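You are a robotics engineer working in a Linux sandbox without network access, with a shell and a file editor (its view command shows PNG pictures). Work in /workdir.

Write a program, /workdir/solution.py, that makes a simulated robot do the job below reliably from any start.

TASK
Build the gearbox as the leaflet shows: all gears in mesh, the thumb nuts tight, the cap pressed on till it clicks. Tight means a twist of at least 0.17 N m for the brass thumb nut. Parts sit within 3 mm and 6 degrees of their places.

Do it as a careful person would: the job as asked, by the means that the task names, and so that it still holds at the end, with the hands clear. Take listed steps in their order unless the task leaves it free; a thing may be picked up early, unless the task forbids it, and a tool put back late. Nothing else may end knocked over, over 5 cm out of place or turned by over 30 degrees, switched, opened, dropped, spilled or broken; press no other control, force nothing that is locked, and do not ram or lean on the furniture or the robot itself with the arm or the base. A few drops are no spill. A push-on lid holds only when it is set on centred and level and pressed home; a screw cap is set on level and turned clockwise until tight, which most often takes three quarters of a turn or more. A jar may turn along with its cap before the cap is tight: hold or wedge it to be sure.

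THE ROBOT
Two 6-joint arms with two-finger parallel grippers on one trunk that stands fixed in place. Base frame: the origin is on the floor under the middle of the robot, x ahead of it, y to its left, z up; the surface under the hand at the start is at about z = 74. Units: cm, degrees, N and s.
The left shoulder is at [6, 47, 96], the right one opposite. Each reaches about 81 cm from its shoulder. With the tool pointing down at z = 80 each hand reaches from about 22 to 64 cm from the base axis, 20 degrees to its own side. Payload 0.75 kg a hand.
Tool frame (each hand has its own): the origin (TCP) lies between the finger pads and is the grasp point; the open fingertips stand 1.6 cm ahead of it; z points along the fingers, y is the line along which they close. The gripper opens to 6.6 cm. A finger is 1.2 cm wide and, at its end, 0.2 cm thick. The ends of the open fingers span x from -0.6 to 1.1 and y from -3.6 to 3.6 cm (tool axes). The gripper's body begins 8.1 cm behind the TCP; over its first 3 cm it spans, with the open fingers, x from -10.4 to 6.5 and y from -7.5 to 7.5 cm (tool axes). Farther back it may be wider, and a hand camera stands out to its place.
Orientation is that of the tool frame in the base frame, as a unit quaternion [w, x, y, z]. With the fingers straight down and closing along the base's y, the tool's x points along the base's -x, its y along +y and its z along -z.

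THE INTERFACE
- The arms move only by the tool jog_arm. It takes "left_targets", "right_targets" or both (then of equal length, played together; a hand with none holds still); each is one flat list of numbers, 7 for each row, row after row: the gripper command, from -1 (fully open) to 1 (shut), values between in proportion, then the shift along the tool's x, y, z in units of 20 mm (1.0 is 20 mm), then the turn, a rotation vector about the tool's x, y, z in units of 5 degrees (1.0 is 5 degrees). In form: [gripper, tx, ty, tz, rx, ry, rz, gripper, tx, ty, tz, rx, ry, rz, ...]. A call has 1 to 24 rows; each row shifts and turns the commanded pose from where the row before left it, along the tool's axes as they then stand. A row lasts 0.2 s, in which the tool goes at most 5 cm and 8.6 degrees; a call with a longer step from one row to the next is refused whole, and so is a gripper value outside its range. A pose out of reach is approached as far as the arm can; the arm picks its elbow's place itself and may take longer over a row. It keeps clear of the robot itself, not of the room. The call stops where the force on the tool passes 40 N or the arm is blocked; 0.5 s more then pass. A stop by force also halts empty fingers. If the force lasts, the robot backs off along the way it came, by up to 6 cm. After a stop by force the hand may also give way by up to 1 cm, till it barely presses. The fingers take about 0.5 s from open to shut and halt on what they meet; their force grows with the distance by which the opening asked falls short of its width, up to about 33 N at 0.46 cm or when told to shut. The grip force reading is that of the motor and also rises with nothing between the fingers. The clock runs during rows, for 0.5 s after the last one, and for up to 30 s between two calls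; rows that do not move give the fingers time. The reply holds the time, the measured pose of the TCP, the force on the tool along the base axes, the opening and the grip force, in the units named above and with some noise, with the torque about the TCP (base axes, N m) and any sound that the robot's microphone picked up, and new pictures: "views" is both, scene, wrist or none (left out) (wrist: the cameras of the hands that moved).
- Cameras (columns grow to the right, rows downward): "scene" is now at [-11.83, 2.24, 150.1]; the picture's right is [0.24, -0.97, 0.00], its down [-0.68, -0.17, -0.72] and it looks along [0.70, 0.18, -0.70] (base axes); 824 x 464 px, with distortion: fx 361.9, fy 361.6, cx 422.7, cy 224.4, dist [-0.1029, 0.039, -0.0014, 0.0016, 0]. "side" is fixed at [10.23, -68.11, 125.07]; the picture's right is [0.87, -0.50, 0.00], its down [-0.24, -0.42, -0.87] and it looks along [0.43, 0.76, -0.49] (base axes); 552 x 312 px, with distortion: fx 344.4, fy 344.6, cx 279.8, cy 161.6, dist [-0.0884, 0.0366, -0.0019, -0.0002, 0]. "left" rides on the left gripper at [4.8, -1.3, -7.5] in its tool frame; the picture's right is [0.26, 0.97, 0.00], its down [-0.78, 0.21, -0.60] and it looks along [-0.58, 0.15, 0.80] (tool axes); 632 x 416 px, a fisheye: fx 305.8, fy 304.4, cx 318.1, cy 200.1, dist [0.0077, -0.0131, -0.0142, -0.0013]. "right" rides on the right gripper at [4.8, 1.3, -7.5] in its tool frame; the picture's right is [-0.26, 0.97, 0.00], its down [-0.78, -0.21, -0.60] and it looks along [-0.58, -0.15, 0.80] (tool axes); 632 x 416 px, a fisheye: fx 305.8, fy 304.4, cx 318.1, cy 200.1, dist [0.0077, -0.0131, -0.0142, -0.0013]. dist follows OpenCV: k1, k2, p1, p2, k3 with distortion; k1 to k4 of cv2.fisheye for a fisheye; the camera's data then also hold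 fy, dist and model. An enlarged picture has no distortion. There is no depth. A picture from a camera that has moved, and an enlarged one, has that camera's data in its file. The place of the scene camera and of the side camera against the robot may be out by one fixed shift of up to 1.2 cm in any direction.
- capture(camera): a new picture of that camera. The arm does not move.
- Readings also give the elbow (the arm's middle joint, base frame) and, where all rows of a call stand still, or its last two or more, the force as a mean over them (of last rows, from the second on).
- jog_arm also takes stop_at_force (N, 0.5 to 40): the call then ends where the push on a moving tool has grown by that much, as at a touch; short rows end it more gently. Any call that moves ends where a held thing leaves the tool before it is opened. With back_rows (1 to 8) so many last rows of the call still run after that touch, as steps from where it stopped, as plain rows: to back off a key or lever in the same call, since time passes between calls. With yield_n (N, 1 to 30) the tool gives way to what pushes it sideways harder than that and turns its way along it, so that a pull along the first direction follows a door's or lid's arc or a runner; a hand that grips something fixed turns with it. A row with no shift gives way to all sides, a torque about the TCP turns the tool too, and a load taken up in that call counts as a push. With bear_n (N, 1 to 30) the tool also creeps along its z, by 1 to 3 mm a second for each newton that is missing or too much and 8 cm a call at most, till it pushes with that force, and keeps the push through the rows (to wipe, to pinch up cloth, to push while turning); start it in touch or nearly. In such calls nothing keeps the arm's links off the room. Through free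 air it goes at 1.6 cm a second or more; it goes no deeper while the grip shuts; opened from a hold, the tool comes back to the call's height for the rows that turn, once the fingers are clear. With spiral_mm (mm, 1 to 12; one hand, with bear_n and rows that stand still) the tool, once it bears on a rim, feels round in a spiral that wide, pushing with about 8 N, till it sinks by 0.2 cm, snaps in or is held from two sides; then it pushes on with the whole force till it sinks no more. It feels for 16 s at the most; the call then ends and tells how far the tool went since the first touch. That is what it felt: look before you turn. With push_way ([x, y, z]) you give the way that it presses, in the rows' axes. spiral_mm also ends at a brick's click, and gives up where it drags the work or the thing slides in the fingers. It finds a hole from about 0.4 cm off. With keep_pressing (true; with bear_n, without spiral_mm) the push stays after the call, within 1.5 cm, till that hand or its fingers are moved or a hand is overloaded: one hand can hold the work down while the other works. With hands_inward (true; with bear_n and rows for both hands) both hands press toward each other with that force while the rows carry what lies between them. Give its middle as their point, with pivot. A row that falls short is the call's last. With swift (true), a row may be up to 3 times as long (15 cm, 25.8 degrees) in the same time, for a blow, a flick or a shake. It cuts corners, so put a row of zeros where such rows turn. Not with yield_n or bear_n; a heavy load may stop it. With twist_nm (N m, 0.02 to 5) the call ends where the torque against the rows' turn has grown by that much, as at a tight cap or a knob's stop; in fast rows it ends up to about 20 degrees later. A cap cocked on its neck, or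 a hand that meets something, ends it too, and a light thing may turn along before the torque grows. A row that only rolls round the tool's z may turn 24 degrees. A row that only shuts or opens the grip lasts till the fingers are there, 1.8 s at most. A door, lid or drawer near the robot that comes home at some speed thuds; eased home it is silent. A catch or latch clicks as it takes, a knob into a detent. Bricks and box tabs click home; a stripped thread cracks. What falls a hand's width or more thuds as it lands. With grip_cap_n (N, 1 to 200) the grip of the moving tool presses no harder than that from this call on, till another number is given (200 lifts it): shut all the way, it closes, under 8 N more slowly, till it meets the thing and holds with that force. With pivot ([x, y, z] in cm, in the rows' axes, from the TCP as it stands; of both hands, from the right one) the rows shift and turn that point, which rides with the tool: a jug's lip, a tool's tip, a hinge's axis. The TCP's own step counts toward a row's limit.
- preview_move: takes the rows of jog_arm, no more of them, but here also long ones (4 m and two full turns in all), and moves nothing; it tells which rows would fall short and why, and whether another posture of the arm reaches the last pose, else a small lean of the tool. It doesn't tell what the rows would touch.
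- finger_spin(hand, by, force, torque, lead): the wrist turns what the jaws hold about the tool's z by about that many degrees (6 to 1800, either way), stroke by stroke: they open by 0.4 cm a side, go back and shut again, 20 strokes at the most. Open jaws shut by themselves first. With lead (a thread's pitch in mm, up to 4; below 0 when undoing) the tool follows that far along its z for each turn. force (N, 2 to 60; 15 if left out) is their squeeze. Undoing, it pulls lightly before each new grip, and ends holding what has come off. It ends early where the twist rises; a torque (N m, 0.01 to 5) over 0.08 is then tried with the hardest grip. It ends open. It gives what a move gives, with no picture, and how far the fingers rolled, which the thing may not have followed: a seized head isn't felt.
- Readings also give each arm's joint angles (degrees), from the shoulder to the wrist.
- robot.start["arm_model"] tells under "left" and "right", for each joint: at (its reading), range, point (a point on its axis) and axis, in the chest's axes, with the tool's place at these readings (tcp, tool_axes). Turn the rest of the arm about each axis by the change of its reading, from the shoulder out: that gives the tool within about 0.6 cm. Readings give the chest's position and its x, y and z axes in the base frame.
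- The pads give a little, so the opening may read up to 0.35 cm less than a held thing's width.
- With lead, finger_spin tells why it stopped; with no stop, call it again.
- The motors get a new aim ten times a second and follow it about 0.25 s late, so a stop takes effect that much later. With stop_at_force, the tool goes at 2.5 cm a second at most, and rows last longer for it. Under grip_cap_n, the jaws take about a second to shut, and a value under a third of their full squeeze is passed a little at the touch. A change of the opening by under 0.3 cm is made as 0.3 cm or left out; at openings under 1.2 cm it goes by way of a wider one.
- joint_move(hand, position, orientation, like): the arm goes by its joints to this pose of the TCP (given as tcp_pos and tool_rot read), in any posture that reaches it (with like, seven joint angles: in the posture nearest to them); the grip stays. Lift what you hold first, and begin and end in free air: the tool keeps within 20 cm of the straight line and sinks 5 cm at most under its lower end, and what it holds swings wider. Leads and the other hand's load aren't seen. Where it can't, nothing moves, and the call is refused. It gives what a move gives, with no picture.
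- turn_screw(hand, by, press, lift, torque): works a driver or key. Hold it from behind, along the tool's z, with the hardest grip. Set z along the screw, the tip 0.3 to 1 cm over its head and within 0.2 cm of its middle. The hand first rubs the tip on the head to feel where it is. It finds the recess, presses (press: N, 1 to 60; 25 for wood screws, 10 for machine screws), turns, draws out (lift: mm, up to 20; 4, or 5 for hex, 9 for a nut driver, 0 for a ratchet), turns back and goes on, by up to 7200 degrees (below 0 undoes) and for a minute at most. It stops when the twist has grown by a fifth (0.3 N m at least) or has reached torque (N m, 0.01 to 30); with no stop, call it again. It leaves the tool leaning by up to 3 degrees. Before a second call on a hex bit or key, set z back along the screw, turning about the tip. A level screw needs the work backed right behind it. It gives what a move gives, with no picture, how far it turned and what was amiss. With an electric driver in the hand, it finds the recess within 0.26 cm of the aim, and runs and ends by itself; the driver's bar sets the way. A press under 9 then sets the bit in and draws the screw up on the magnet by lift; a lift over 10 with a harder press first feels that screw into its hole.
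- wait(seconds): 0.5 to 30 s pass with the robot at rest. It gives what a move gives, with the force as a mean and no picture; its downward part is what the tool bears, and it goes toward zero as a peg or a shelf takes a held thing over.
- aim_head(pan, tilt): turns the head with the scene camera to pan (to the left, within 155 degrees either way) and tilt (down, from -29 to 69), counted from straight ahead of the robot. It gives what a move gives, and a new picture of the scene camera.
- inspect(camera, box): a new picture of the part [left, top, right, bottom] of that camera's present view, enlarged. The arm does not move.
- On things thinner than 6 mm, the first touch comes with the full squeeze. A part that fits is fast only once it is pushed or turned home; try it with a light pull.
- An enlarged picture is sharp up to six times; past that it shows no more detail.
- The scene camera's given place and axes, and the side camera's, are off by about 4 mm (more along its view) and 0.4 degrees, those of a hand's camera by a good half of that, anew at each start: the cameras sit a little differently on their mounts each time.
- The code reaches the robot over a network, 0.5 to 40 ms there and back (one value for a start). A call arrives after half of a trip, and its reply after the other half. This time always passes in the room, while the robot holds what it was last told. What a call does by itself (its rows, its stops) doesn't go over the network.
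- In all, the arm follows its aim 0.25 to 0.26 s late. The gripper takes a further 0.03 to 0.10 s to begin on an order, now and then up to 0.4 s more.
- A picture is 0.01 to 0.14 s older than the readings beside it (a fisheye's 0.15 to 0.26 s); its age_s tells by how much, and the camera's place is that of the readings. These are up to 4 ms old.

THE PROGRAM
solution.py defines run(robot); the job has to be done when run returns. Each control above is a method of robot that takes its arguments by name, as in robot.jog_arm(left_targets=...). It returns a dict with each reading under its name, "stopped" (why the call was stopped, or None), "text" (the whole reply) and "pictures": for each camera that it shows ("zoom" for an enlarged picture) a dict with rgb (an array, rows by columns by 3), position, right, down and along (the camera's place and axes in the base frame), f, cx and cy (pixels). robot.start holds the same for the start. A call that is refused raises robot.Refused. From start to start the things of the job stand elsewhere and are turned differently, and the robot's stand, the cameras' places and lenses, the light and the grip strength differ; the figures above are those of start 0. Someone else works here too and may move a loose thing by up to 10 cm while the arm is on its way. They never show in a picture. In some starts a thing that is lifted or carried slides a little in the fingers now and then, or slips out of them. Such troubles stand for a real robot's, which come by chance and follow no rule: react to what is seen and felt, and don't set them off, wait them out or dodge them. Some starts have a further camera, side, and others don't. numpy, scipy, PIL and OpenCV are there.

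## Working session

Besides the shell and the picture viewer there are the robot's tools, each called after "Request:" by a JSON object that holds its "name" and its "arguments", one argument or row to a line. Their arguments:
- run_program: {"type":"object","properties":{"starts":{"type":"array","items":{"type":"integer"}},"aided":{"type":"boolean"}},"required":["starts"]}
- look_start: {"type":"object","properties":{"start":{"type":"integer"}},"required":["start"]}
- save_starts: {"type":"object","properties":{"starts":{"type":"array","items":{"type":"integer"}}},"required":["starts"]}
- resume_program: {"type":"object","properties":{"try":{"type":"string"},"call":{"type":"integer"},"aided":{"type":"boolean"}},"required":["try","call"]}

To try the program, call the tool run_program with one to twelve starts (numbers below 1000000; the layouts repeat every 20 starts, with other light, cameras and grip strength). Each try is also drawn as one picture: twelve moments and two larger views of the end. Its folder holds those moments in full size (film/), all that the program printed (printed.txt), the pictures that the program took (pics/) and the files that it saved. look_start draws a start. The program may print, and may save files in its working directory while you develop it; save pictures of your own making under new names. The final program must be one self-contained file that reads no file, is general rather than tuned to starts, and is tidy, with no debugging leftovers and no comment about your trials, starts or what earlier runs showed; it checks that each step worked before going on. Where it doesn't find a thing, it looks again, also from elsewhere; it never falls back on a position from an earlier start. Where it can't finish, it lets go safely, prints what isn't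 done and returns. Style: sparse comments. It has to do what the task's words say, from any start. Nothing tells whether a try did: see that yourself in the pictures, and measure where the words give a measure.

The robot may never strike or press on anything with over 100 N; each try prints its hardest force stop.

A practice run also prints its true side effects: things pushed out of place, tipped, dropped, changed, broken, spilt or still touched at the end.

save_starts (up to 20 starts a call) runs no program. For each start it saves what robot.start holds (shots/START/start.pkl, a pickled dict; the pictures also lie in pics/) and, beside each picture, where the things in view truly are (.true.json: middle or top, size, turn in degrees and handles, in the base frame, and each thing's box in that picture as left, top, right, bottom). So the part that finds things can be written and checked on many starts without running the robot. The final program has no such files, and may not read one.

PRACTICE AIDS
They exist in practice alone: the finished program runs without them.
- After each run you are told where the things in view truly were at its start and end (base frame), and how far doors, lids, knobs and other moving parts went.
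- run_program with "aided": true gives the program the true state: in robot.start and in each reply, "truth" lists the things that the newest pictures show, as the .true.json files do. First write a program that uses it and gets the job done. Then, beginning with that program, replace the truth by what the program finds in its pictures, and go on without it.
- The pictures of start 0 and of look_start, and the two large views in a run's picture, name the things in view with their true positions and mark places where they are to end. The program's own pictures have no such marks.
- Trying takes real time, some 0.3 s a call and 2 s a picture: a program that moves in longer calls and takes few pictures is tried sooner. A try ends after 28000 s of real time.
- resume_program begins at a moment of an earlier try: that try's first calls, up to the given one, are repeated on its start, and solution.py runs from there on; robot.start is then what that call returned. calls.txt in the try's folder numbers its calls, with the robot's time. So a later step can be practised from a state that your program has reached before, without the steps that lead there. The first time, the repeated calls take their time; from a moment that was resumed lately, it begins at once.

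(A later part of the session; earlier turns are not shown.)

```bash
cd /workdir; cat src/c_view.py; cat src/b_parts.py
```

```text
def best_of(fits):
    return max(fits, key=lambda fit: fit.support, default=Fit(np.eye(4), 0.0, np.zeros((6, 6))))


def camera_pose(picture):
    axes = np.column_stack([picture['right'], picture['down'], picture['along']])
    return pose(picture['position'], Rotation.from_matrix(axes).as_matrix())


def enlarge(robot, camera, lens, middle, half):
    """An enlarged picture `half` to either side of `middle`, both given in the plane 1 cm before the camera."""
    size = np.array(lens['rgb'].shape[1::-1])
    ends = np.array([[middle[0] + k * half, middle[1], 1] for k in (-1, 1)])
    K = np.array([[lens['f'], 0, lens['cx']], [0, lens.get('fy', lens['f']), lens['cy']], [0, 0, 1.0]])
    if lens.get('model') == 'fisheye':
        uv = cv2.fisheye.distortPoints(ends[None, :, :2].copy(), K, np.array(lens['dist'], float))[0]
    else:
        uv = cv2.projectPoints(ends, np.zeros(3), np.zeros(3), K, np.array(lens.get('dist', np.zeros(5)), float))[0][:, 0]
    extent = np.array([np.clip(abs(uv[1, 0] - uv[0, 0]) / 2, 25, size[0] / 2), 6])
    centre = np.clip(uv.mean(0), extent, size - extent)
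    return robot.inspect(camera=camera, box=np.r_[centre - extent, centre + extent].astype(int).tolist())['pictures']['zoom']


def panorama(robot, pan, tilt):
    """The whole work area in one large picture, pieced together from enlargements of the head camera."""
    lens = robot.aim_head(pan=pan, tilt=tilt)['pictures']['scene']
    f, size = 1700.0, np.array([2100, 800])
    total, weight = np.zeros((*size[::-1], 3), np.float32), np.zeros((*size[::-1], 1), np.float32)
    for middle in [(x, y) for x in (0, -0.4, 0.4) for y in (-0.113, 0.113)]:
        tile = enlarge(robot, 'scene', lens, middle, 0.225)
        k = f / tile['f']
        M = np.array([[k, 0, size[0] / 2 - k * tile['cx']], [0, k, size[1] / 2 - k * tile['cy']]])
        share = np.minimum.outer(*[np.minimum(np.arange(n), np.arange(n)[::-1]) for n in tile['rgb'].shape[:2]])
        image = cv2.warpAffine(np.float32(tile['rgb']), M, size, flags=cv2.INTER_CUBIC, borderMode=cv2.BORDER_REPLICATE)
        share = cv2.warpAffine(np.float32(share), M, size)[..., None]
        total, weight = total + image * share, weight + share
    rgb = np.uint8((total / np.maximum(weight, 1e-3)).clip(0, 255))
    return View(rgb, f, size / 2, camera_pose(tile))


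class View:
    """An enlarged (pinhole) picture and the pose of its camera."""

    def __init__(self, rgb, f, centre, T):
        self.rgb, self.f, self.centre, self.T = rgb, f, np.array(centre, float), T
        self.size = np.array(self.rgb.shape[1::-1])
        self.image = cv2.GaussianBlur(np.float32(self.rgb / 255.0) ** 0.75 * 255, (0, 0), 0.8)
        self.masked = np.zeros(self.rgb.shape[:2], np.uint8)

    def crop(self, point, radius):
        uv, half = self.project(point), radius * self.f / norm(point - self.T[:3, 3]) + 20
        lo = np.clip(uv - half, 0, self.size - 16).astype(int)
        hi = np.clip(uv + half, lo + 16, self.size).astype(int)
        return View(self.rgb[lo[1]:hi[1], lo[0]:hi[0]], self.f, self.centre - lo, self.T)

    def project(self, P):
        Q = apply(inv(self.T), P)
        return self.centre + self.f * Q[..., :2] / np.maximum(Q[..., 2:], 0.5)

    def on_level(self, uv, z):
        ray = self.T[:3, :3] @ np.r_[(np.asarray(uv) - self.centre) / self.f, 1]
        return self.T[:3, 3] + ray * (z - self.T[2, 3]) / ray[2]

    def cover(self, solids, T, margin):
        """Leaves out what lies behind these solids."""
        for solid in solids:
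            outline = cv2.convexHull(np.int32(self.project(apply(T, solid.corners)).clip(-9000, 9000)))
            cv2.fillPoly(self.masked, [outline], 1)
            cv2.polylines(self.masked, [outline], True, 1, int(2 * margin * self.f / 10) + 1)

    def shows(self, uv, margin=4):
        ok = ((uv > margin) & (uv < self.size - 1 - margin)).all(1)
        cell = np.rint(uv[ok]).astype(int)
        ok[ok] = self.masked[cell[:, 1], cell[:, 0]] == 0
        return ok

    def visible(self, parts, T, others=()):
        """Edge points and tangents, in the frame T, of `parts` (shape, pose in T) that the camera sees."""
        eye = apply(inv(T), self.T[:3, 3])
        found = []
        for shape, S in parts:
            P, D = shape.edges(apply(inv(S), eye))
            found.append(np.c_[apply(S, P), D @ S[:3, :3].T])
        found = np.vstack(found)
        found = found[self.shows(self.project(apply(T, found[:, :3])))]
        for shape, S in list(parts) + [(shape, inv(T) @ W) for shape, W in others]:
            found = found[~shape.hides(apply(inv(S), found[:, :3]), apply(inv(S), eye))]
        return found[:, :3], found[:, 3:]

    def normals(self, P, D, T):
        uv = self.project(apply(T, P))
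        d = self.project(apply(T, P + 0.01 * D)) - uv
        return uv, d[:, ::-1] * [1, -1] / (np.hypot(*d.T)[:, None] + 1e-9)

    def profiles(self, uv, normal, reach):
        """Colour contrast across each edge point, from -reach to reach pixels."""
        line = uv[:, None] + np.arange(-reach - 1, reach + 2)[None, :, None] * normal[:, None]
        along = (normal[:, ::-1] * [1, -1])[:, None]
        colour = sum(cv2.remap(self.image, np.float32(line + k * along), None, cv2.INTER_LINEAR,
                               borderMode=cv2.BORDER_REPLICATE) for k in (-1.5, 0, 1.5)) / 3
        return np.linalg.norm(colour[:, 2:] - colour[:, :-2], axis=2) / 2

    def nearest_edges(self, uv, normal, reach):
        g = self.profiles(uv, normal, reach + 1)
        left, mid, right = g[:, :-2], g[:, 1:-1], g[:, 2:]
        place = np.arange(-reach, reach + 1) + ((left - right) / np.minimum(2 * (left - 2 * mid + right), -1e-6)).clip(-1, 1)
        strength = (mid >= left) * (mid > right) * mid ** 2 / (mid ** 2 + 6 ** 2)
        best = np.argmax(strength * np.exp(-(place / reach) ** 2 * 1.5), 1)
        rows = np.arange(len(uv))
        return place[rows, best], strength[rows, best]

    def edge_maps(self, blur):
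        """For eight directions, how near each pixel is to a sharp edge facing that way."""
        gx, gy = cv2.Sobel(self.image, -1, 1, 0) / 8, cv2.Sobel(self.image, -1, 0, 1) / 8
        xx, xy, yy = (gx * gx).sum(2), (gx * gy).sum(2), (gy * gy).sum(2)
        power, angle = xx + yy, np.arctan2(2 * xy, xx - yy)
        strength = power / (power + 7 ** 2) * (self.masked == 0)
        maps = []
        for k in range(8):
            m = np.float32(strength * np.maximum(np.cos(angle - k * np.pi / 4), 0) ** 2)
            m = cv2.dilate(m, np.ones((blur, blur), np.uint8))
            maps.append(cv2.GaussianBlur(m, (0, 0), blur / 2) - 0.5 * cv2.blur(m, (6 * blur + 1, 6 * blur + 1)))
        return np.array(maps)

    def search(self, parts, guesses, reach, others=(), level=False, keep=3):
        """The best poses found by sliding each guess up to `reach` cm across the picture."""
        scale = self.f / norm(guesses[0][:3, 3] - self.T[:3, 3])
        stride = int(np.clip(round(reach * scale / 18), 2, 4))
        maps = self.edge_maps(stride + 1 | 1)
        span = int(reach * scale / stride + 1)
        pad = span * stride + 2
        maps = np.pad(maps, ((0, 0), (pad, pad), (pad, pad)))
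        ranked = []
        for T in guesses:
            P, D = self.visible(parts, T, others)
            if len(P) < 12:
                continue
            uv, normal = self.normals(P, D, T)
            facing = np.rint(np.arctan2(normal[:, 1], normal[:, 0]) / np.pi * 8).astype(int) % 8
            score = np.zeros((2 * span + 1, 2 * span + 1), np.float32)
            for k, (u, v) in zip(facing, np.rint(uv).astype(int) + 2):
                score += maps[k, v:v + 2 * span * stride + 1:stride, u:u + 2 * span * stride + 1:stride]
            score /= len(P) + 10
            middle = apply(T, P.mean(0))
            for _ in range(2):
                v, u = np.unravel_index(score.argmax(), score.shape)
                shift = (np.array([u, v]) - span) * stride
                if level:
                    move = pose(self.on_level(self.project(middle) + shift, middle[2]) - middle)
                else:
                    move = self.T @ nudge(np.degrees([0, 0, 0, -shift[1], shift[0], 0]) / self.f) @ inv(self.T)
                ranked.append((score[v, u], move @ T))
                score[max(v - 2, 0):v + 3, max(u - 2, 0):u + 3] = -1
        return [T for _, T in sorted(ranked, key=lambda item: -item[0])[:keep]]

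    def refine(self, parts, T, sigma, others=(), prior=None, reaches=(9, 6, 4, 3, 2)):
        """Fits the edges to the picture, held to `prior` by `sigma`. The support is the share of edges found."""
        prior = T if prior is None else prior
        stiffness = np.diag(1 / np.asarray(sigma, float) ** 2)
        for i, reach in enumerate(reaches):
            if i % 2 == 0:
                P, D = self.visible(parts, T, others)
            if len(P) < 12:
                return Fit(T, 0.0, np.zeros((6, 6)))
            uv, normal = self.normals(P, D, T)
            miss, strength = self.nearest_edges(uv, normal, reach)
            J = np.column_stack([((self.project(apply(T @ nudge(e), P)) - uv) * normal).sum(1) * 1e3
                                 for e in np.eye(6) * 1e-3])
            away, step = offset(inv(prior) @ T), np.zeros(6)
            for _ in range(4):
                w = strength / (1 + ((miss - J @ step) / (0.25 * reach)) ** 2) ** 2 * 40 / max(len(P), 120)
                step = np.linalg.solve(J.T @ (J * w[:, None]) + stiffness, J.T @ (w * miss) - stiffness @ away)
            T = T @ nudge(step)
        return Fit(T, np.sum(strength * np.exp(-(miss - J @ step) ** 2 / 1.5)) / (len(P) + 5), J.T @ (J * w[:, None]))

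    def locate_fallen(self, kind, point, reach, tilts):
        """The tilt and the fit of a part that lies in one of these ways on the table near `point`."""
        fits = {}
        for tilt in tilts:
            rest = lying(kind, tilt) @ pose(yaw=-tilt / 14 * (kind == 'crank'))
            guesses = [pose(point, yaw=a) @ rest for a in range(0, 360 if tilt % 180 else PERIODS[kind] or 1, 6)]
            sigma = [0.4, 0.4, 0.4, 4, 4, 5 if PERIODS[kind] else 0.01]
            parts = [(FALLEN[kind], np.eye(4))] if tilt else alone(kind)
            fits[tilt] = self.locate(parts, guesses, reach, sigma, level=True, keep=8)
        self.fits = {t: round(float(f.support), 2) for t, f in fits.items()}  #dbg
        return max(fits.items(), key=lambda item: item[1].support - 0.06 * (item[0] == 0))

    def locate(self, parts, guesses, reach, sigma, others=(), level=False, keep=3):
        return best_of(self.refine(parts, T, sigma, others) for T in self.search(parts, guesses, reach, others, level, keep))


def gear_layers():
    full = repeated(mirrored([(1.41, -0.24), (1.8, -0.235), (2.07, -0.065)]), 12)
    roof = repeated(mirrored([(1.41, -0.147), (1.8, -0.1), (2.07, -0.038)]), 12)
    return Layer(0.1, 1.0, 't', full), Layer(1.0, 1.2, 't', roof)


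def base_shape():
    plate = repeated(polar(1.18, np.linspace(0, 90, 6)) + 6.105, 4)
    layers = [Layer(0.2, 1.2, 't', plate), Layer(1.2, 1.4, 'b', circle(7.155, n=120), circle(6.65, n=120)),
              Layer(1.4, 1.61, 't', circle(7.155, n=120), circle(6.78, n=120)),
              Layer(0, 3.41, 'ts', box(-10.03, -9.18, -1.96, 1.96)), Layer(0, 1.2, '', box(-9.18, -7, -1.96, 1.96))]
    for p in PINS:
        layers += [Layer(1.2, 1.33, 't', circle(0.535, p, 14)), Layer(1.33, 2.5, 's', circle(0.38, p, 24)),
                   Layer(2.5, 2.75, 't', circle(0.265, p, 12))]
    for p in STUDS:
        layers += [Layer(1.2, 3.68, 'tbs', circle(0.645, p, 20)), Layer(3.68, 5.72, 's', circle(0.3, p, 24)),
                   Layer(5.72, 5.82, 't', circle(0.2, p, 12))]
    return Shape(0.25, *layers)


def bearing_shape():
    return Shape(0.12, Layer(0, 0.7, 'ts', circle(1.08), circle(0.445, n=18)),
                 Layer(0.69, 0.7, 't', circle(0.935), circle(0.62, n=24)))


def ring_shape():
    def teeth(root, tip):
        return repeated([(5.745, -root), (5.167, -tip), (5.167, tip), (5.745, root)], 36)
    return Shape(0.3, Layer(0, 0.95, '', circle(6.6, n=120), teeth(0.34, 0.1)),
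                 Layer(0.95, 1.19, 't', circle(6.528, n=120), teeth(0.196, 0.063)))


def planet_shape():
    return Shape(0.16, *gear_layers(), Layer(1.2, 2.2, 'tbs', circle(1.104)),
                 Layer(2.2, 2.3, 't', circle(1.005), circle(0.448, n=18)))


def sun_shape():
    return Shape(0.16, *gear_layers(), Layer(1.2, 5.4, 'tbs', circle(0.95)), Layer(5.4, 6.25, 'tbs', circle(0.75, n=6)),
                 Layer(6.25, 6.4, 't', circle(0.618, n=6)), Layer(6.4, 7.1, 'ts', circle(0.403, n=16)),
                 Layer(7.1, 7.2, 't', circle(0.302, n=16)))


def cover_shape():
    arm = np.vstack([polar(1.81, np.linspace(-55, -25.9, 4)), polar(1.112, np.linspace(-134.7, -45.3, 7)) + (4.2, 0),
                     [(6.6, -0.79)]])
    outline = repeated(mirrored(arm), 3)
    holes = [circle(0.341, p, 12) for p in polar(4.2, np.array([0, 120, 240]))]
    legs = [Layer(0, 1.31, 'bs', leg) for leg in repeated(box(5.82, 6.6, -0.79, 0.79), 3).reshape(3, 4, 2)]
    return Shape(0.25, Layer(1.31, 1.5, 'b', outline), Layer(1.5, 2.2, 't', outline, circle(1.03, n=24), *holes), *legs)


def nut_shape():
    return Shape(0.12, Layer(0.35, 1.45, 'bs', circle(1.15)), Layer(1.45, 1.6, 't', circle(1.045), circle(0.341, n=14)))


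def crank_shape():
    arm = mirrored([(1.07, -0.74), (5.45, -0.74), (5.8, -0.364)])
    return Shape(0.2, Layer(0, 0.2, 'b', circle(1.303)), Layer(0.2, 0.95, 'ts', circle(1.303), circle(0.768, n=6)),
                 Layer(0, 0.89, 't', arm), Layer(1.6, 2.9, 's', circle(0.74, (5, 0), 24)),
                 Layer(2.9, 3.29, 't', circle(0.507, (5, 0), 18)))


def cap_shape():
    return Shape(0.12, Layer(0, 1.21, 'tbs', circle(1.003)), Layer(1.21, 1.4, '', circle(0.3, n=8)))


def fallen_shapes():
    """The parts that topple easily, with the edges that show when they lie."""
    crank, cap, nut = (SHAPES[kind].layers for kind in ('crank', 'cap', 'nut'))
    return dict(sun=Shape(0.12, *SHAPES['sun'].layers, blank=2),
                crank=Shape(0.2, *crank, Layer(0, 0.01, 'b', crank[2].outlines[0]), Layer(0, 0.01, 'b', circle(0.768, n=6))),
                cap=Shape(0.12, cap[0], Layer(0, 0.01, 'b', circle(0.5, n=40)),
                          Layer(1.21, 1.375, 't', box(-0.5, 0.5, -0.02, 0.02))),
                nut=Shape(0.12, Layer(0, 0.01, 'b', circle(0.341, n=14)), Layer(0, 0.6, 'bs', circle(0.74)),
                          Layer(0.6, 1.45, 'bs', circle(1.19)), nut[1]))


def fingers(gap, length=4.5):
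    """The two tapering fingers, from their tips back, in the tool's axes."""
    return [Solid([(x, side * (gap / 2 + y), TIP - h) for h in (0, length) for x in (-0.18 - 0.365 * h, 0.83 + 0.183 * h)
                   for y in (0.1 * h, 0.14 + 0.48 * h)]) for side in (1, -1)]


def block(xs, ys, zs):
    return Solid([(x, y, z) for x in xs for y in ys for z in zs])


def knuckles(gap):
    """The fingers' thick roots."""
    return [Solid([(x, side * (gap / 2 + y), TIP - h) for h, xs, ys in (
        (4.5, (-1.85, 1.7), (0.45, 2.3)), (5.6, (-2.3, 2.0), (0.55, 2.6)), (6.6, (-2.7, 3.0), (0.65, 2.6)),
        (9.2, (-2.9, 3.0), (0.7, 2.6))) for x in xs for y in ys]) for side in (1, -1)]


PINS = np.vstack([(0, 0), polar(3.6, np.array([90, 210, 330]))])
STUDS = polar(4.2, np.array([30, 150, 270]))
SHAPES = dict(base=base_shape(), bearing=bearing_shape(), ring=ring_shape(), planet=planet_shape(), sun=sun_shape(),
              cover=cover_shape(), nut=nut_shape(), crank=crank_shape(), cap=cap_shape())
SHAFT = Shape(0.06, *SHAPES['sun'].layers[3:])
LANDMARKS = dict(SHAPES, **{kind: Shape(SHAPES[kind].step, *SHAPES[kind].layers, blank=blank)
                            for kind, blank in dict(ring=2, planet=3, sun=7, nut=1, crank=5, cap=2).items()})
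PERIODS = dict(base=360, bearing=0, ring=10, planet=30, sun=60, cover=120, nut=0, crank=360, cap=0)
FALLEN = fallen_shapes()
# The turns about its x axis in which a part can lie, and the place and width at which it is taken then.
Topple = namedtuple('Topple', 'tilts waist width')
TOPPLES = dict(sun=Topple((105,), 2.8 * Z, 1.9), nut=Topple((52, 90, 180), 1.05 * Z, 2.35),
               crank=Topple((-90, 90), (5, 0, 2.2), 1.48), cap=Topple((90, 180), 0.65 * Z, 2.0))
PALM = [block((-2.8, 3.3), (-7.5, 7.5), (-7.6, -11)), block((3.3, 6.5), (-2.3, 2.3), (-7.2, -10)),
        block((-11.5, 0), (-3, 3), (-9.8, -16)), block((-5, 5), (-5, 5), (-11, -24))]


def alone(kind):
    return [(SHAPES[kind], np.eye(4))]


def resting(shape, R):
    """The pose of a shape that is turned by R and touches the level 0, with its middle over the origin."""
    T = pose(R=R) @ pose(-shape.middle - Z * shape.height / 2)
    return pose(-apply(T, shape.corners)[:, 2].min() * Z) @ T


def lying(kind, tilt):
    return resting(FALLEN[kind], rot(tilt * X))


@lru_cache(None)
def hand_solids(gap):
    return fingers(gap) + knuckles(gap) + PALM
```

```bash
cd /workdir; head -5 runs/061_start233/calls.txt | cut -c1-250; grep -n -i "aim_head\|stopped" runs/061_start233/calls.txt | cut -c1-200 | head -60
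```

```text
1 1.7 s joint_move
2 4.0 s joint_move
3 5.1 s aim_head
4 5.1 s inspect
5 5.2 s inspect
3:3 5.1 s aim_head
42:42 55.6 s aim_head
123:123 143.3 s aim_head
148:148 175.3 s aim_head
174:174 208.3 s aim_head
443:443 457.5 s aim_head
469:469 487.9 s aim_head
492:492 516.5 s aim_head
516:516 545.6 s aim_head
541:541 576.0 s aim_head
574:574 612.3 s aim_head
599:599 643.0 s aim_head
618:618 669.2 s aim_head
644:644 700.3 s aim_head
```

View /workdir/runs/061_start233/film.png

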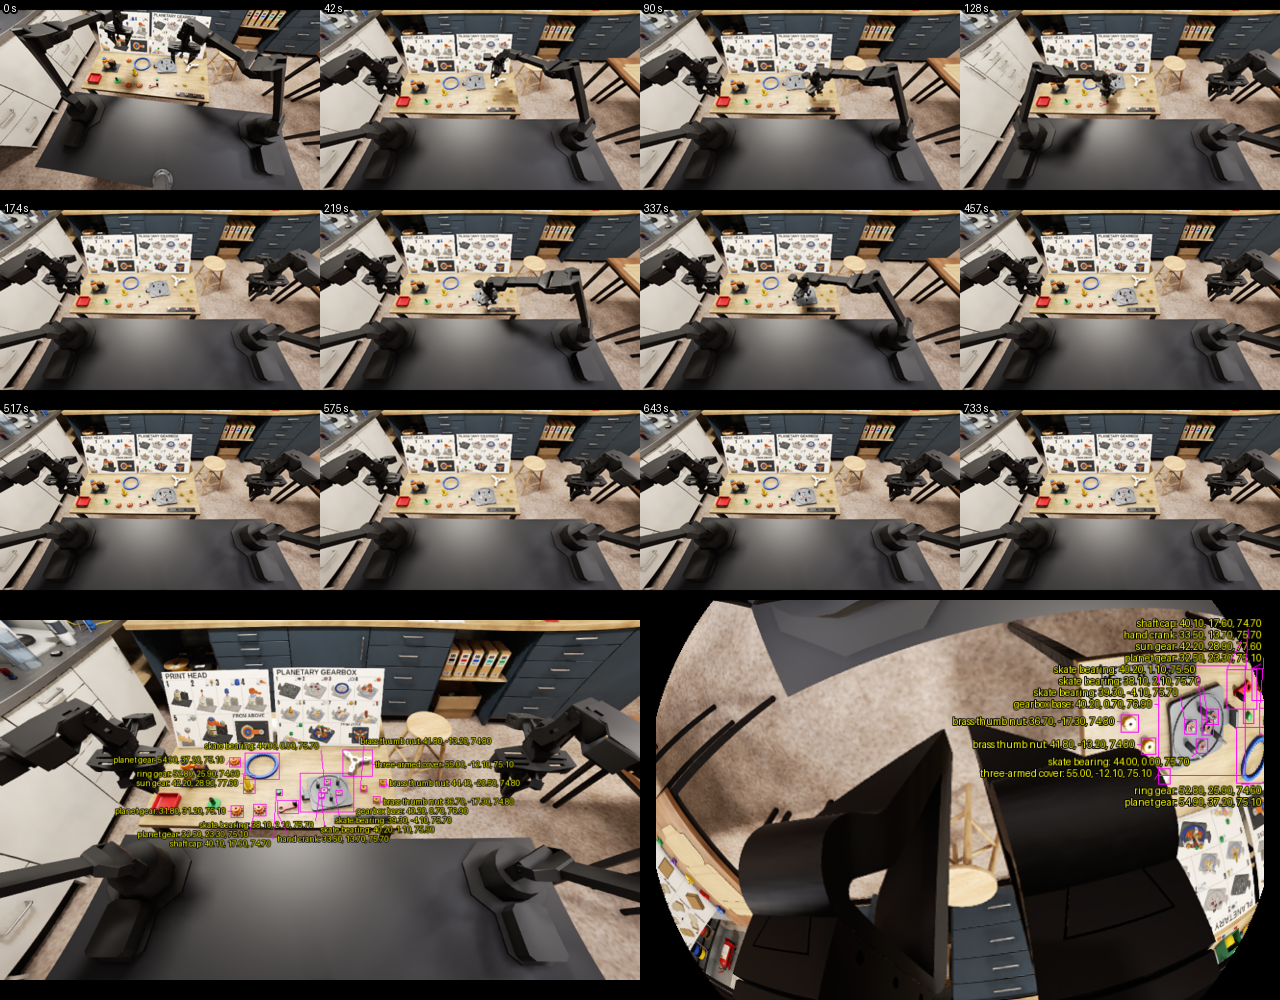

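```bash
cd /workdir; cat src/d_arm.py; cat src/f_rig.py; cat src/e_table.py
```

```text
class Setback(Exception):
    """A step went wrong and has to be tried afresh."""


def tool_down(yaw, lean=0.0):
    """The tool's axes with the camera looking along `yaw` and the fingers leaning that way."""
    return rot(Z * yaw) @ rot(-Y * lean) @ np.diag([-1.0, 1, -1])


def between(A, B, share):
    return pose(A[:3, 3] + share * (B[:3, 3] - A[:3, 3]), A[:3, :3] @ rot(share * rotvec(inv(A) @ B)))


class Chain:
    """The kinematics of one arm's six moving joints."""
    JOINTS = [0, 1, 3, 4, 5, 6]

    def __init__(self, model, chest):
        self.zero = np.array(model['at'])[self.JOINTS]
        self.range = np.array(model['range'])[self.JOINTS]
        self.points = np.array(model['point'])[self.JOINTS] + chest
        self.axes = np.array([a / np.linalg.norm(a) for a in np.array(model['axis'])[self.JOINTS]])
        self.tool = pose(np.array(model['tcp']) + chest, Rotation.from_matrix(np.array(model['tool_axes']).T).as_matrix())
        self.shoulder = self.points[1]
        self.length = norm(self.points[2] - self.points[1]) + norm(self.points[4] - self.points[2])
        self.hand = norm(self.tool[:3, 3] - self.points[4])
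        self.hand_of_roll = np.sign(self.axes[5] @ self.tool[:3, 2])

    def forward(self, q):
        """The tool's pose, its Jacobian and the places of the joints."""
        R, t, axes, points = np.eye(3), np.zeros(3), [], []
        for axis, point, angle in zip(self.axes, self.points, q - self.zero):
            axes.append(R @ axis)
            points.append(R @ point + t)
            R = R @ rot(axis * angle)
            t = points[-1] - R @ point
        T, axes, points = pose(t, R) @ self.tool, np.array(axes), np.array(points)
        return T, np.vstack([np.radians(np.cross(axes, T[:3, 3] - points)).T, axes.T]), points

    def inverse(self, goal, q):
        for _ in range(40):
            T, J, _ = self.forward(q)
            step = np.linalg.solve(J.T @ J + 1e-5 * np.eye(6), J.T @ difference(goal, T))
            q = q + step * min(1, 15 / (np.abs(step).max() + 1e-9))
            if np.abs(step).max() < 1e-3:
                break
        return q

    def stretch(self, T):
        """How far the wrist is from the shoulder with the tool at T."""
        return norm(T[:3, 3] - self.hand * T[:3, 2] - self.shoulder)

    def wrist(self, T):
        """Roughly how far the wrist is swivelled, bent and rolled with the tool at T."""
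        d = T[:3, 3] - self.hand * T[:3, 2] - self.shoulder
        side = heading(bearing_of(d) + 90)
        forearm = rot(side * np.degrees(np.arccos(min(norm(d) / self.length, 1)))) @ d / norm(d)
        hinge = np.cross(forearm, T[:3, 2])
        hinge /= norm(hinge) + 1e-9
        return np.degrees(np.arccos([hinge @ side, forearm @ T[:3, 2], hinge @ T[:3, 1]]))


class Arm:
    """One arm, steered in joint space against the slack that friction gives each joint."""
    STIFFNESS = np.array([3.75, 3.75, 5.4, 1.5, 1.5, 0.25])
    DRIFT = 0.04

    def __init__(self, robot, side):
        self.robot, self.side = robot, side
        self.chain = Chain(robot.start['arm_model'][side], np.array(robot.start['chest position']))
        self.error = np.zeros(15)
        self.slack = np.array([[-0.15, -1.5, -0.3, -0.25, -0.35, -0.25], [0.15, 0.4, 0.45, 0.25, 0.15, 0.25]])
        self.grip, self.held, self.partner, self.clicks = -1.0, None, None, 0
        self.read(robot.start)
        self.lens = robot.start['pictures'][side]
        self.mount = inv(self.told) @ camera_pose(self.lens)
        self.command = self.q.copy()
        self.sent = self.chain.forward(self.q)[0]

    def read(self, reply):
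        self.reply = reply
        self.clicks += any(sound in reply.get('text', '') for sound in ('click', 'snap'))
        self.gap = reply[self.side + '_finger_gap']
        w, x, y, z = reply[self.side + '_tool_rot']
        self.told = pose(reply[self.side + '_tcp_pos'], Rotation.from_quat([x, y, z, w]).as_matrix())
        q = np.array(reply[self.side + '_joint angles'])[Chain.JOINTS]
        T, J, _ = self.chain.forward(q)
        weight = np.repeat([100, 20], 3)
        self.q = q + np.linalg.lstsq(np.vstack([J * weight[:, None], 25 * np.eye(6)]),
                                     np.r_[difference(self.told, T) * weight, np.zeros(6)], rcond=None)[0]

    @property
    def tool(self):
        return pose(self.error[12:]) @ self.chain.forward(self.q + self.error[:6])[0]

    def camera(self, q, error):
        return pose(error[12:]) @ self.chain.forward(q + error[:6])[0] @ nudge(error[6:12]) @ self.mount

    def look(self, point, radius):
        """An enlarged picture of everything within `radius` of `point`."""
        self.send([self.command])
        T = self.camera(self.q, self.error)
        p = apply(inv(T), point)
        picture = enlarge(self.robot, self.side, self.lens, p / p[2], radius * norm(p) / p[2] ** 2)
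        view = View(picture['rgb'], picture['f'], (picture['cx'], picture['cy']), T)
        view.cover(hand_solids(round(self.gap, 1))[:4], self.tool, 0.12)
        return view

    def azimuth(self, p):
        return bearing_of(p - self.chain.shoulder)

    def distance(self, p):
        return np.linalg.norm(p[..., :2] - self.chain.shoulder[:2], axis=-1)

    def slope(self, p):
        """The way that the shoulder alone raises the point p, for each cm of height."""
        return Z + heading(self.azimuth(p)) * (self.chain.shoulder[2] - p[2]) / self.distance(p)

    def stretch(self, T):
        return self.chain.stretch(pose(-self.error[12:]) @ T)

    def open(self, gap):
        self.grip = float(np.clip(1 - gap / 3.3, -1, 1))
        self.send([self.command])

    def shut(self):
        self.grip = 1.0
        self.send([self.command] * 2)

    def joints_for(self, T, near):
        return self.chain.inverse(pose(-self.error[12:]) @ T, near + self.error[:6]) - self.error[:6]

    def jog(self, rows, **stops):
        """Plays rows. After a stop both arms are commanded to stay where they are."""
        reply = self.robot.jog_arm(views='none', **{self.side + '_targets': np.ravel(rows).tolist()}, **stops)
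        self.read(reply)
        if reply['stopped'] or 'out of reach' in reply['text']:
            for arm in [self, self.partner][:2 if reply['stopped'] else 1]:
                arm.read(reply)
                arm.command = arm.q + arm.slack.mean(0)
                arm.sent = arm.chain.forward(arm.command)[0]
            raise Setback(reply['stopped'] or 'the arm fell short')

    def send(self, commands):
        rows = []
        for q in commands:
            goal, start = self.chain.forward(q)[0], self.sent
            d = offset(inv(start) @ goal)
            count = int(max(norm(d[:3]) / 4.9, norm(d[3:]) / 8.5)) + 1
            for k in range(count):
                T = between(start, goal, (k + 1) / count)
                rows.append(np.r_[self.grip, offset(inv(self.sent) @ T) / np.repeat([2, 5], 3)])
                self.sent = T
        self.command = np.array(commands[-1])
        for k in range(0, len(rows), 24):
            self.jog(rows[k:k + 24])

    def follow(self, path, gain=0.4):
        """Runs through joint targets, leading each joint by its slack, and learns that slack."""
        command, last, run, commands = self.command, self.q, np.zeros(6), []
        for q in path:
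            step = np.where(np.abs(q - last) > 0.08, q - last, 0)
            run = np.where(step * run < 0, 0, run) + step
            command = np.where(step != 0, q + np.where(step > 0, self.slack[1], self.slack[0]), command)
            last = last + step
            commands.append(command)
        self.send(commands)
        for side, sign in enumerate((-1, 1)):
            self.slack[side] += (run * sign > 0.2) * gain * (command - self.q - self.slack[side])

    def move(self, *goals, pace=3.5):
        path, q, start = [], self.q, self.tool
        for goal in goals:
            d = offset(inv(start) @ goal)
            count = int(max(norm(d[:3]) / pace, norm(d[3:]) / 7.5)) + 1
            for k in range(count):
                q = self.joints_for(between(start, goal, (k + 1) / count), q)
                path.append(q)
            start = goal
        self.follow(path)

    def shift(self, d, rows=1):
        goal = pose(d) @ self.sent
        self.send([self.chain.inverse(between(self.sent, goal, (k + 1) / rows), self.command) for k in range(rows)])

    def jump(self, T):
        q = self.joints_for(T, self.q)
        T = self.chain.forward(q)[0]
        x, y, z, w = Rotation.from_matrix(T[:3, :3]).as_quat()
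        self.read(self.robot.joint_move(hand=self.side, position=T[:3, 3].tolist(), orientation=[w, x, y, z],
                                        like=np.insert(q, 2, 0).tolist()))
        self.command, self.sent = q, T

    def give(self):
        """How far the tool yields upward to each newton."""
        return np.degrees(self.chain.forward(self.q)[1][2] ** 2 / self.STIFFNESS).sum() / 100

    def miss(self, point, target):
        """How far beside `target` the shoulder joint alone would lower `point` of the tool, and its height over it."""
        T, J, _ = self.chain.forward(self.q + self.error[:6])
        way = J[:3, 1] + np.cross(np.radians(J[3:, 1]), T[:3, :3] @ point)
        d = target - apply(self.tool, point)
        return d - way * d[2] / way[2], -d[2]

    def line_up(self, goal, point, tolerance, height=1.1):
        """Brings `point` of the tool to rest over the place that it has with the tool at `goal`."""
        target = apply(goal, point) - self.DRIFT * heading(self.azimuth(apply(goal, point)))
        slope = self.slope(target)
        hover = pose(height * slope) @ goal
        for _ in range(4):
            if self.miss(point, target)[1] < height + 0.8:
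                self.move(pose(1.5 * Z) @ hover, pace=1.5)
            self.move(hover, pace=min(1.5, 15 * self.give()))
            for count in range(16):
                miss, over = self.miss(point, target)
                log('   line', miss[:2] * 10, round(over * 10, 1))  #dbg
                if over < 0.06:
                    break
                if over > height + 0.6:
                    self.shift(miss - (over - height) * slope)
                elif norm(miss) < tolerance + 0.006 * count:
                    return
                else:
                    self.shift(miss * min(1, 0.5 + 0.04 / norm(miss)))
            height += 0.2
        raise Setback('the hand does not come to rest in line')

    def over(self, goal, point):
        return (apply(self.tool, point) - apply(goal, point))[2]

    def beside(self, goal, point):
        return norm((apply(self.tool, point) - apply(goal, point))[:2])

    def dip(self, goal, point, spare, beyond):
        """Lowers `point` to within `spare` of its height at `goal` by the shoulder alone, which keeps it in line."""
        middle, play = self.slack.mean(0), 0.2 * np.ptp(self.slack, axis=0)
        command = self.q + np.clip(self.command - self.q, middle - play, middle + play)
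        command[1], drop = self.command[1], -self.chain.forward(self.q)[1][2, 1]
        for _ in range(5):
            over = self.over(goal, point)
            if over < spare:
                break
            most = self.q[1] + self.slack[1, 1] + (over + beyond) / drop + 1.0
            step = min(max(over + beyond, 0.3) / drop, max(most - command[1], 0.1))
            rows = max(int(step * drop / self.give() / 9), 1)
            self.send([command + np.eye(6)[1] * step * (k + 1) / rows for k in range(rows)])
            command[1] += step
        log(' dip', (apply(self.tool, point) - apply(goal, point)) * 10)  #dbg
        return self.over(goal, point)

    def push(self, goal, point, force):
        """Shifts `point` toward its place at `goal`, with each joint wound up for a plumb push of `force` on top."""
        q = self.joints_for(pose(apply(goal, point) - apply(self.tool, point)) @ self.tool, self.q)
        share = np.clip((q - self.q) / 0.4, -1, 1)
        share[1] = 1
        torque = np.degrees(self.chain.forward(q)[1][2]) / 100 * force
        command = q + self.slack.mean(0) + np.ptp(self.slack, axis=0) / 2 * share - torque / self.STIFFNESS
        self.send(np.linspace(self.command, command, 3)[1:])

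    def lower(self, goal, point, force, stride=0.6, stray=1.0):
        """Goes straight down to `goal` or to a click, pushing up to `force` on what resists. Gives how far short it ends."""
        push, step, short, clicks = 0.0, stride, self.over(goal, point), self.clicks
        for _ in range(24):
            if short < 0.08 or self.beside(goal, point) > stray or self.clicks > clicks:
                break
            self.push(pose(max(short - step, -0.1) * Z) @ goal, point, push)
            before, short = short, self.over(goal, point)
            log('   lower', push, (apply(self.tool, point) - apply(goal, point)) * 10, self.reply[self.side + '_contact_force'])  #dbg
            step = stride if before - short > min(0.25, stride / 2) else 0.1
            if before - short < 0.1:
                if push >= force or self.reply[self.side + '_contact_force'][2] > 34:
                    break
                push = min(push + 3, force)
        return short

    def relax(self):
        self.send(np.linspace(self.command, self.q + self.slack.mean(0), 3)[1:])

    def rise(self, height):
        self.move(pose(1.2 * Z) @ self.tool, pose(height * Z) @ self.tool, pace=1.5)

    def roll_rows(self, angle, step=23.9):
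        """Rows that turn the last joint alone to `angle`, clockwise as seen along the fingers."""
        turn = angle - self.command[5] * self.chain.hand_of_roll
        count = int(abs(turn) / step) + 1
        self.sent = self.sent @ pose(yaw=turn)
        self.command = np.r_[self.command[:5], angle * self.chain.hand_of_roll]
        return [[self.grip, 0, 0, 0, 0, 0, turn / count / 5]] * count

    def regrip(self, angle, gap):
        """Opens, rolls to `angle` and shuts."""
        self.grip, still = 1 - gap / 3.3, [0] * 6
        self.jog([[self.grip] + still] + self.roll_rows(angle) + [[self.grip] + still, [1.0] + still])
        self.grip = 1.0

    def creep(self, turn):
        """Rolls on a little and gives the torque."""
        self.jog(self.roll_rows(self.command[5] * self.chain.hand_of_roll + turn))
        return self.reply[self.side + '_wrist_torque'][2]


class Rig:
    """A Kalman filter over both arms' joint and camera errors and the pose of the gearbox base."""
    SPREAD = np.array([1.2, 0.5, 0.5, 3.3, 2.2, 3.5, 0.2, 0.2, 0.2, 0.3, 0.3, 0.3, 0.5, 0.4, 0.15])

    def __init__(self, arms, base):
        self.arms = arms
        self.state = np.r_[np.zeros(30), base[:3, 3], yaw_of(base)]
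        self.covariance = np.diag(np.r_[self.SPREAD, self.SPREAD, 1, 1, 1, 1] ** 2)
        self.random = np.random.default_rng(0)

    def errors(self, arm, state):
        return state[15 * self.arms.index(arm):][:15]

    @property
    def base(self):
        return pose(self.state[30:33], yaw=self.state[33])

    def loosen(self, shift, turn):
        self.covariance[30:, 30:] += np.diag([shift, shift, 0, turn]) ** 2

    def update(self, predict, measured, information):
        noise = np.linalg.inv(information + 1e-3 * np.eye(6)) + np.diag(np.repeat([0.02, 0.06], 3) ** 2)
        x, back = self.state, inv(measured)
        for _ in range(4):
            miss = offset(back @ predict(x))
            H = np.column_stack([(offset(back @ predict(x + e)) - miss) * 100 for e in np.eye(34) / 100])
            gain = self.covariance @ H.T @ np.linalg.inv(H @ self.covariance @ H.T + noise)
            x = self.state - gain @ (miss + H @ (self.state - x))
        self.state, self.covariance = x, self.covariance - gain @ H @ self.covariance
        self.covariance = (self.covariance + self.covariance.T) / 2
        for arm in self.arms:
            arm.error = self.errors(arm, x)

    def see_base(self, arm, view, parts, others=()):
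        """Finds the base with `parts` on it in a hand camera's picture and learns from it."""
        def predict(x):
            return inv(arm.camera(arm.q, self.errors(arm, x))) @ pose(x[30:33], yaw=x[33])

        expected = view.T @ predict(self.state)
        guesses = [view.T @ predict(x) for x in self.random.multivariate_normal(self.state, self.covariance, 200)]
        shift, turn = np.std([offset(inv(expected) @ T) for T in guesses], 0).reshape(2, 3).max(1)
        guesses = [expected] + guesses[:int(6 * turn ** 2)]
        sigma = np.repeat([0.3 + shift, 1 + turn], 3)
        reaches = (14, 12, 9, 9, 6, 4, 3, 2) if turn > 1 else (9, 6, 4, 3, 2)
        fits = [view.refine(parts, T, sigma, others, reaches=reaches)
                for T in view.search(parts, guesses, min(0.6 + 2 * shift, 4), others, keep=8 if turn > 1 else 2)]
        fit = best_of(fits)
        if 0.15 < fit.support < 0.5:
            turned = [fit.T @ pose(yaw=a) for a in range(-30, 31, 3)]
            other = best_of(view.refine(parts, T, sigma, others) for T in turned)
            fit = other if other.support > fit.support + 0.06 else fit
        if fit.support < 0.33:
            return None
        self.update(predict, inv(view.T) @ fit.T, fit.information)
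        self.fit = fit  #dbg
        view.T = arm.camera(arm.q, arm.error)
        return fit.support

    def see_fingers(self, arm, view):
        parts = [(finger, np.eye(4)) for finger in fingers(arm.gap)]
        view.masked[:] = 0
        fit = view.locate(parts, [arm.tool], 0.8, np.repeat([0.3, 0.5], 3))
        self.fit = fit  #dbg
        if fit.support > 0.4:
            self.update(lambda x: inv(nudge(self.errors(arm, x)[6:12]) @ arm.mount), inv(view.T) @ fit.T, fit.information)


def opened(mask, rows, columns):
    return cv2.morphologyEx(np.uint8(mask), cv2.MORPH_OPEN, np.ones((rows, columns), np.uint8))


class Chart:
    """A picture of the table redrawn as seen from straight above."""
    CELL, CORNER, SIZE = 0.25, np.array([18.0, -60.0]), (230, 480)
    # hue and its tolerance, least and most saturation, least and most brightness against the table
    TINTS = dict(base=(0, 180, 0, 0.2, 0.3, 0.92), ring=(222, 22, 0.25, 1, 0.3, 9), cover=(0, 180, 0, 0.18, 1.0, 9),
                 sun=(44, 14, 0.62, 1, 0.3, 9), planet=(19, 12, 0.4, 1, 0.3, 9), crank=(0, 14, 0.25, 1, 0.5, 9),
                 bearing=(0, 16, 0.27, 1, 0.55, 9), cap=(130, 40, 0.2, 1, 0.3, 9), nut=(39, 16, 0.66, 1, 0.3, 9))

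    def __init__(self, view, table):
        self.view, self.table = view, table
        self.cells = np.moveaxis(np.indices(self.SIZE), 0, -1) * self.CELL + self.CORNER
        self.smooth = cv2.GaussianBlur(view.rgb, (0, 0), 1.0)
        self.wood = np.median(self.colours(0)[60:160, 160:360].reshape(-1, 3), 0)
        self.leaflet = self.behind_leaflets()
        glare = (self.colours(0) > np.maximum(0.9 * self.wood, (248, 0, 0))).all(2)
        bare = glare | self.tinted(0, 38, 13, 0.11, 0.62, 0.5, 1.25) | self.tinted(0, 0, 180, 0, 0.2, 0.93, 1.25)
        labels = cv2.connectedComponents(opened(bare & ~self.leaflet, 5, 5), connectivity=4)[1]
        self.bare = labels == np.bincount(labels[60:160, 160:360].ravel(), minlength=2)[1:].argmax() + 1

    def colours(self, height):
        uv = self.view.project(np.dstack([self.cells, np.full(self.SIZE, self.table + height)]))
        return cv2.remap(self.smooth, np.float32(uv), None, cv2.INTER_LINEAR)

    def tinted(self, height, hue, tolerance, pale, vivid, dark, bright):
        balanced = np.float32(self.colours(height) / self.wood * (1, 0.89, 0.71))
        h, s, v = cv2.split(cv2.cvtColor(balanced, cv2.COLOR_RGB2HSV))
        return (np.abs(wrap(h - hue)) <= tolerance) & (s >= pale) & (s <= vivid) & (v > dark) & (v < bright)

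    def behind_leaflets(self):
        """The cells beyond the long thin shadows at the leaflets' feet."""
        dark = np.uint8(self.tinted(0, 0, 180, 0, 1, 0.01, 0.45) & (self.cells[..., 0] > 48))
        lines = cv2.HoughLinesP(dark - opened(dark, 8, 8), 1, np.pi / 360, 60, minLineLength=72, maxLineGap=5)
        feet = np.zeros(self.SIZE, np.uint8)
        for u0, v0, u1, v1 in [] if lines is None else lines.reshape(-1, 4):
            if abs(v1 - v0) < 0.2 * abs(u1 - u0):
                more = np.array([u1 - u0, v1 - v0]) / np.hypot(u1 - u0, v1 - v0) * 30
                cv2.line(feet, np.int32((u0, v0) - more).tolist(), np.int32((u1, v1) + more).tolist(), 1)
        return np.maximum.accumulate(feet) > 0

    def at(self, grid, points):
        cell = np.rint((points - self.CORNER) / self.CELL).astype(int).clip(0, np.array(self.SIZE) - 1)
        return grid[cell[..., 0], cell[..., 1]]

    def raster(self, outlines, margin):
        mask = np.zeros(self.SIZE, np.uint8)
        for outline in filter(len, outlines):
            hull = cv2.convexHull(np.int32((np.asarray(outline)[:, :2] - self.CORNER)[:, ::-1] / self.CELL))
            cv2.fillPoly(mask, [hull], 1)
            cv2.polylines(mask, [hull], True, 1, int(2 * margin / self.CELL) + 1)
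        return mask > 0

    def clutter(self, known, area):
        """Points on the highest things that would fit the patches which no `known` points explain."""
        eye = self.view.T[:3, 3]
        shadows = [np.vstack([P, eye + (P - eye) * (self.table - eye[2]) / (P[:, 2:] - eye[2])]) for P in known]
        patch = opened(~self.bare & ~self.leaflet & ~self.raster(shadows, 1.3) & area, 7, 7)
        points, standing = [np.zeros((0, 3))], patch > 0
        for height in np.arange(1, 16, 2.0):
            k = (eye[2] - self.table) / (eye[2] - self.table - height)
            cell = np.float32((eye[:2] + (self.cells - eye[:2]) * k - self.CORNER) / self.CELL)
            standing &= cv2.remap(patch, cell[..., 1], cell[..., 0], cv2.INTER_NEAREST) > 0
            cells = self.cells[::4, ::4][standing[::4, ::4]]
            points.append(np.c_[cells, np.full(len(cells), self.table + height + 0.5)])
        feet = self.cells[:, ::6][np.diff(self.leaflet[:, ::6], axis=0, prepend=False)]
        points += [np.c_[feet + (0.35 * height, 0), np.full(len(feet), self.table + height)] for height in range(1, 30, 2)]
        return np.vstack(points)

    def candidates(self, kind, foot, taken, room):
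        """Middles of the patches of the part's colour and size with that share of bare table around, the best first."""
        shape = SHAPES[kind]
        mask = np.float32(self.tinted(foot + min(shape.height, 1.2), *self.TINTS[kind]))
        n = int((1.3 * shape.radius + 1) / self.CELL)
        r = np.hypot(*np.indices((2 * n + 1, 2 * n + 1)) - n) / n
        weight = 3 - 25 * np.abs(r - 0.62).clip(0, 0.14) if kind == 'ring' else 1 - 2 * r ** 2
        score = cv2.GaussianBlur(cv2.filter2D(mask, -1, weight * (r < 1) / n ** 2), (0, 0), 1.5)
        peaks = (score == cv2.dilate(score, np.ones((n | 1, n | 1), np.uint8))) & (score > 0.02)
        rim = (r > 0.75) & (r < 1)
        peaks &= (cv2.filter2D(np.float32(self.bare), -1, rim / rim.sum()) > room) & ~self.leaflet
        for centre, radius in taken:
            peaks &= np.linalg.norm(self.cells - centre[:2], axis=2) > radius
        ranked = sorted(zip(self.cells[peaks], score[peaks]), key=lambda peak: -peak[1])
        return [(np.r_[p, self.table + foot], s) for p, s in ranked]

    def find(self, kind, count, foot=0.0, taken=(), tilts=()):
        """Poses of up to `count` parts of one kind, upright or lying at these tilts, outside the circles `taken`."""
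        shape, period, fits, found = SHAPES[kind], PERIODS[kind], [], []
        reach, sure = (2.2, 0.68) if shape.radius > 2 else (1.2, 0.78)
        for p, tint in self.candidates(kind, foot, taken, 0.08 if foot else 0.4)[:2 * count + 5]:
            guesses = [pose(p, yaw=a) @ pose(-shape.middle) for a in np.arange(0, max(period, 1), min(6, period / 4) or 1)]
            view = self.view.crop(p + Z * shape.height / 2, shape.radius + shape.height / 2 + 2.5)
            sigma = [1, 1, 1 if kind == 'base' else 0.01, 0.3, 0.3, 5 if period else 0.01]
            fit = view.locate(alone(kind), guesses, reach, sigma, level=True)
            if tilts and tint > 0.11:
                _, fallen = view.locate_fallen(kind, p, reach, tilts)
                log('  cand', kind, p[:2], tint, fit.support, view.fits, fallen.T[:3, 3])  #dbg
                fit = fallen if fallen.support > max(fit.support + 0.06, sure - min(tint / 2, 0.2)) else fit
            fits.append((fit.support + 0.3 * min(tint, 0.5), fit.T))
        for quality, T in sorted(fits, key=lambda fit: -fit[0]):
            if hasattr(self, 'q') and all(norm(T[:3, 3] - other[:3, 3]) > 1.5 for other in found): self.q.append(quality)  #dbg
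            if quality > 0.55 and all(norm(T[:3, 3] - other[:3, 3]) > 1.5 for other in found):
                found.append(T)
        return found[:count]

    def seek(self, kind, taken, area):
        """The best fit, within `area`, of a part that may be hemmed in by other things or propped on them."""
        shape, period, fits = SHAPES[kind], PERIODS[kind], []
        leans = [rot(tilt * heading(a)) for tilt in (0, 12, 24, 36) for a in range(0, 360 if tilt else 1, 45)]
        rests = [resting(shape, R @ rot(a * Z)) for R in leans for a in np.arange(0, period or 1, min(10, period / 4) or 1)]
        for p, tint in [(p, tint) for p, tint in self.candidates(kind, 0, taken, 0.08) if self.at(area, p[:2])][:6]:
            view = self.view.crop(p + Z * shape.height / 2, shape.radius + shape.height / 2 + 2.5)
            ray = p - view.T[:3, 3]
            guesses = [pose(p) @ T for T in rests if T[:3, 2] @ ray < -0.35 * norm(ray)]
            fit = view.locate(alone(kind), guesses, 2.2, [1, 1, 0.1, 4, 4, 5 if period else 0.01], level=True, keep=12)
            log('  seek', kind, p[:2], tint, fit.support, fit.T[:3, 3], tilt_of(fit.T))  #dbg
            fits.append(fit._replace(support=fit.support + 0.3 * min(tint, 0.5)))
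        return best_of(fits)
```

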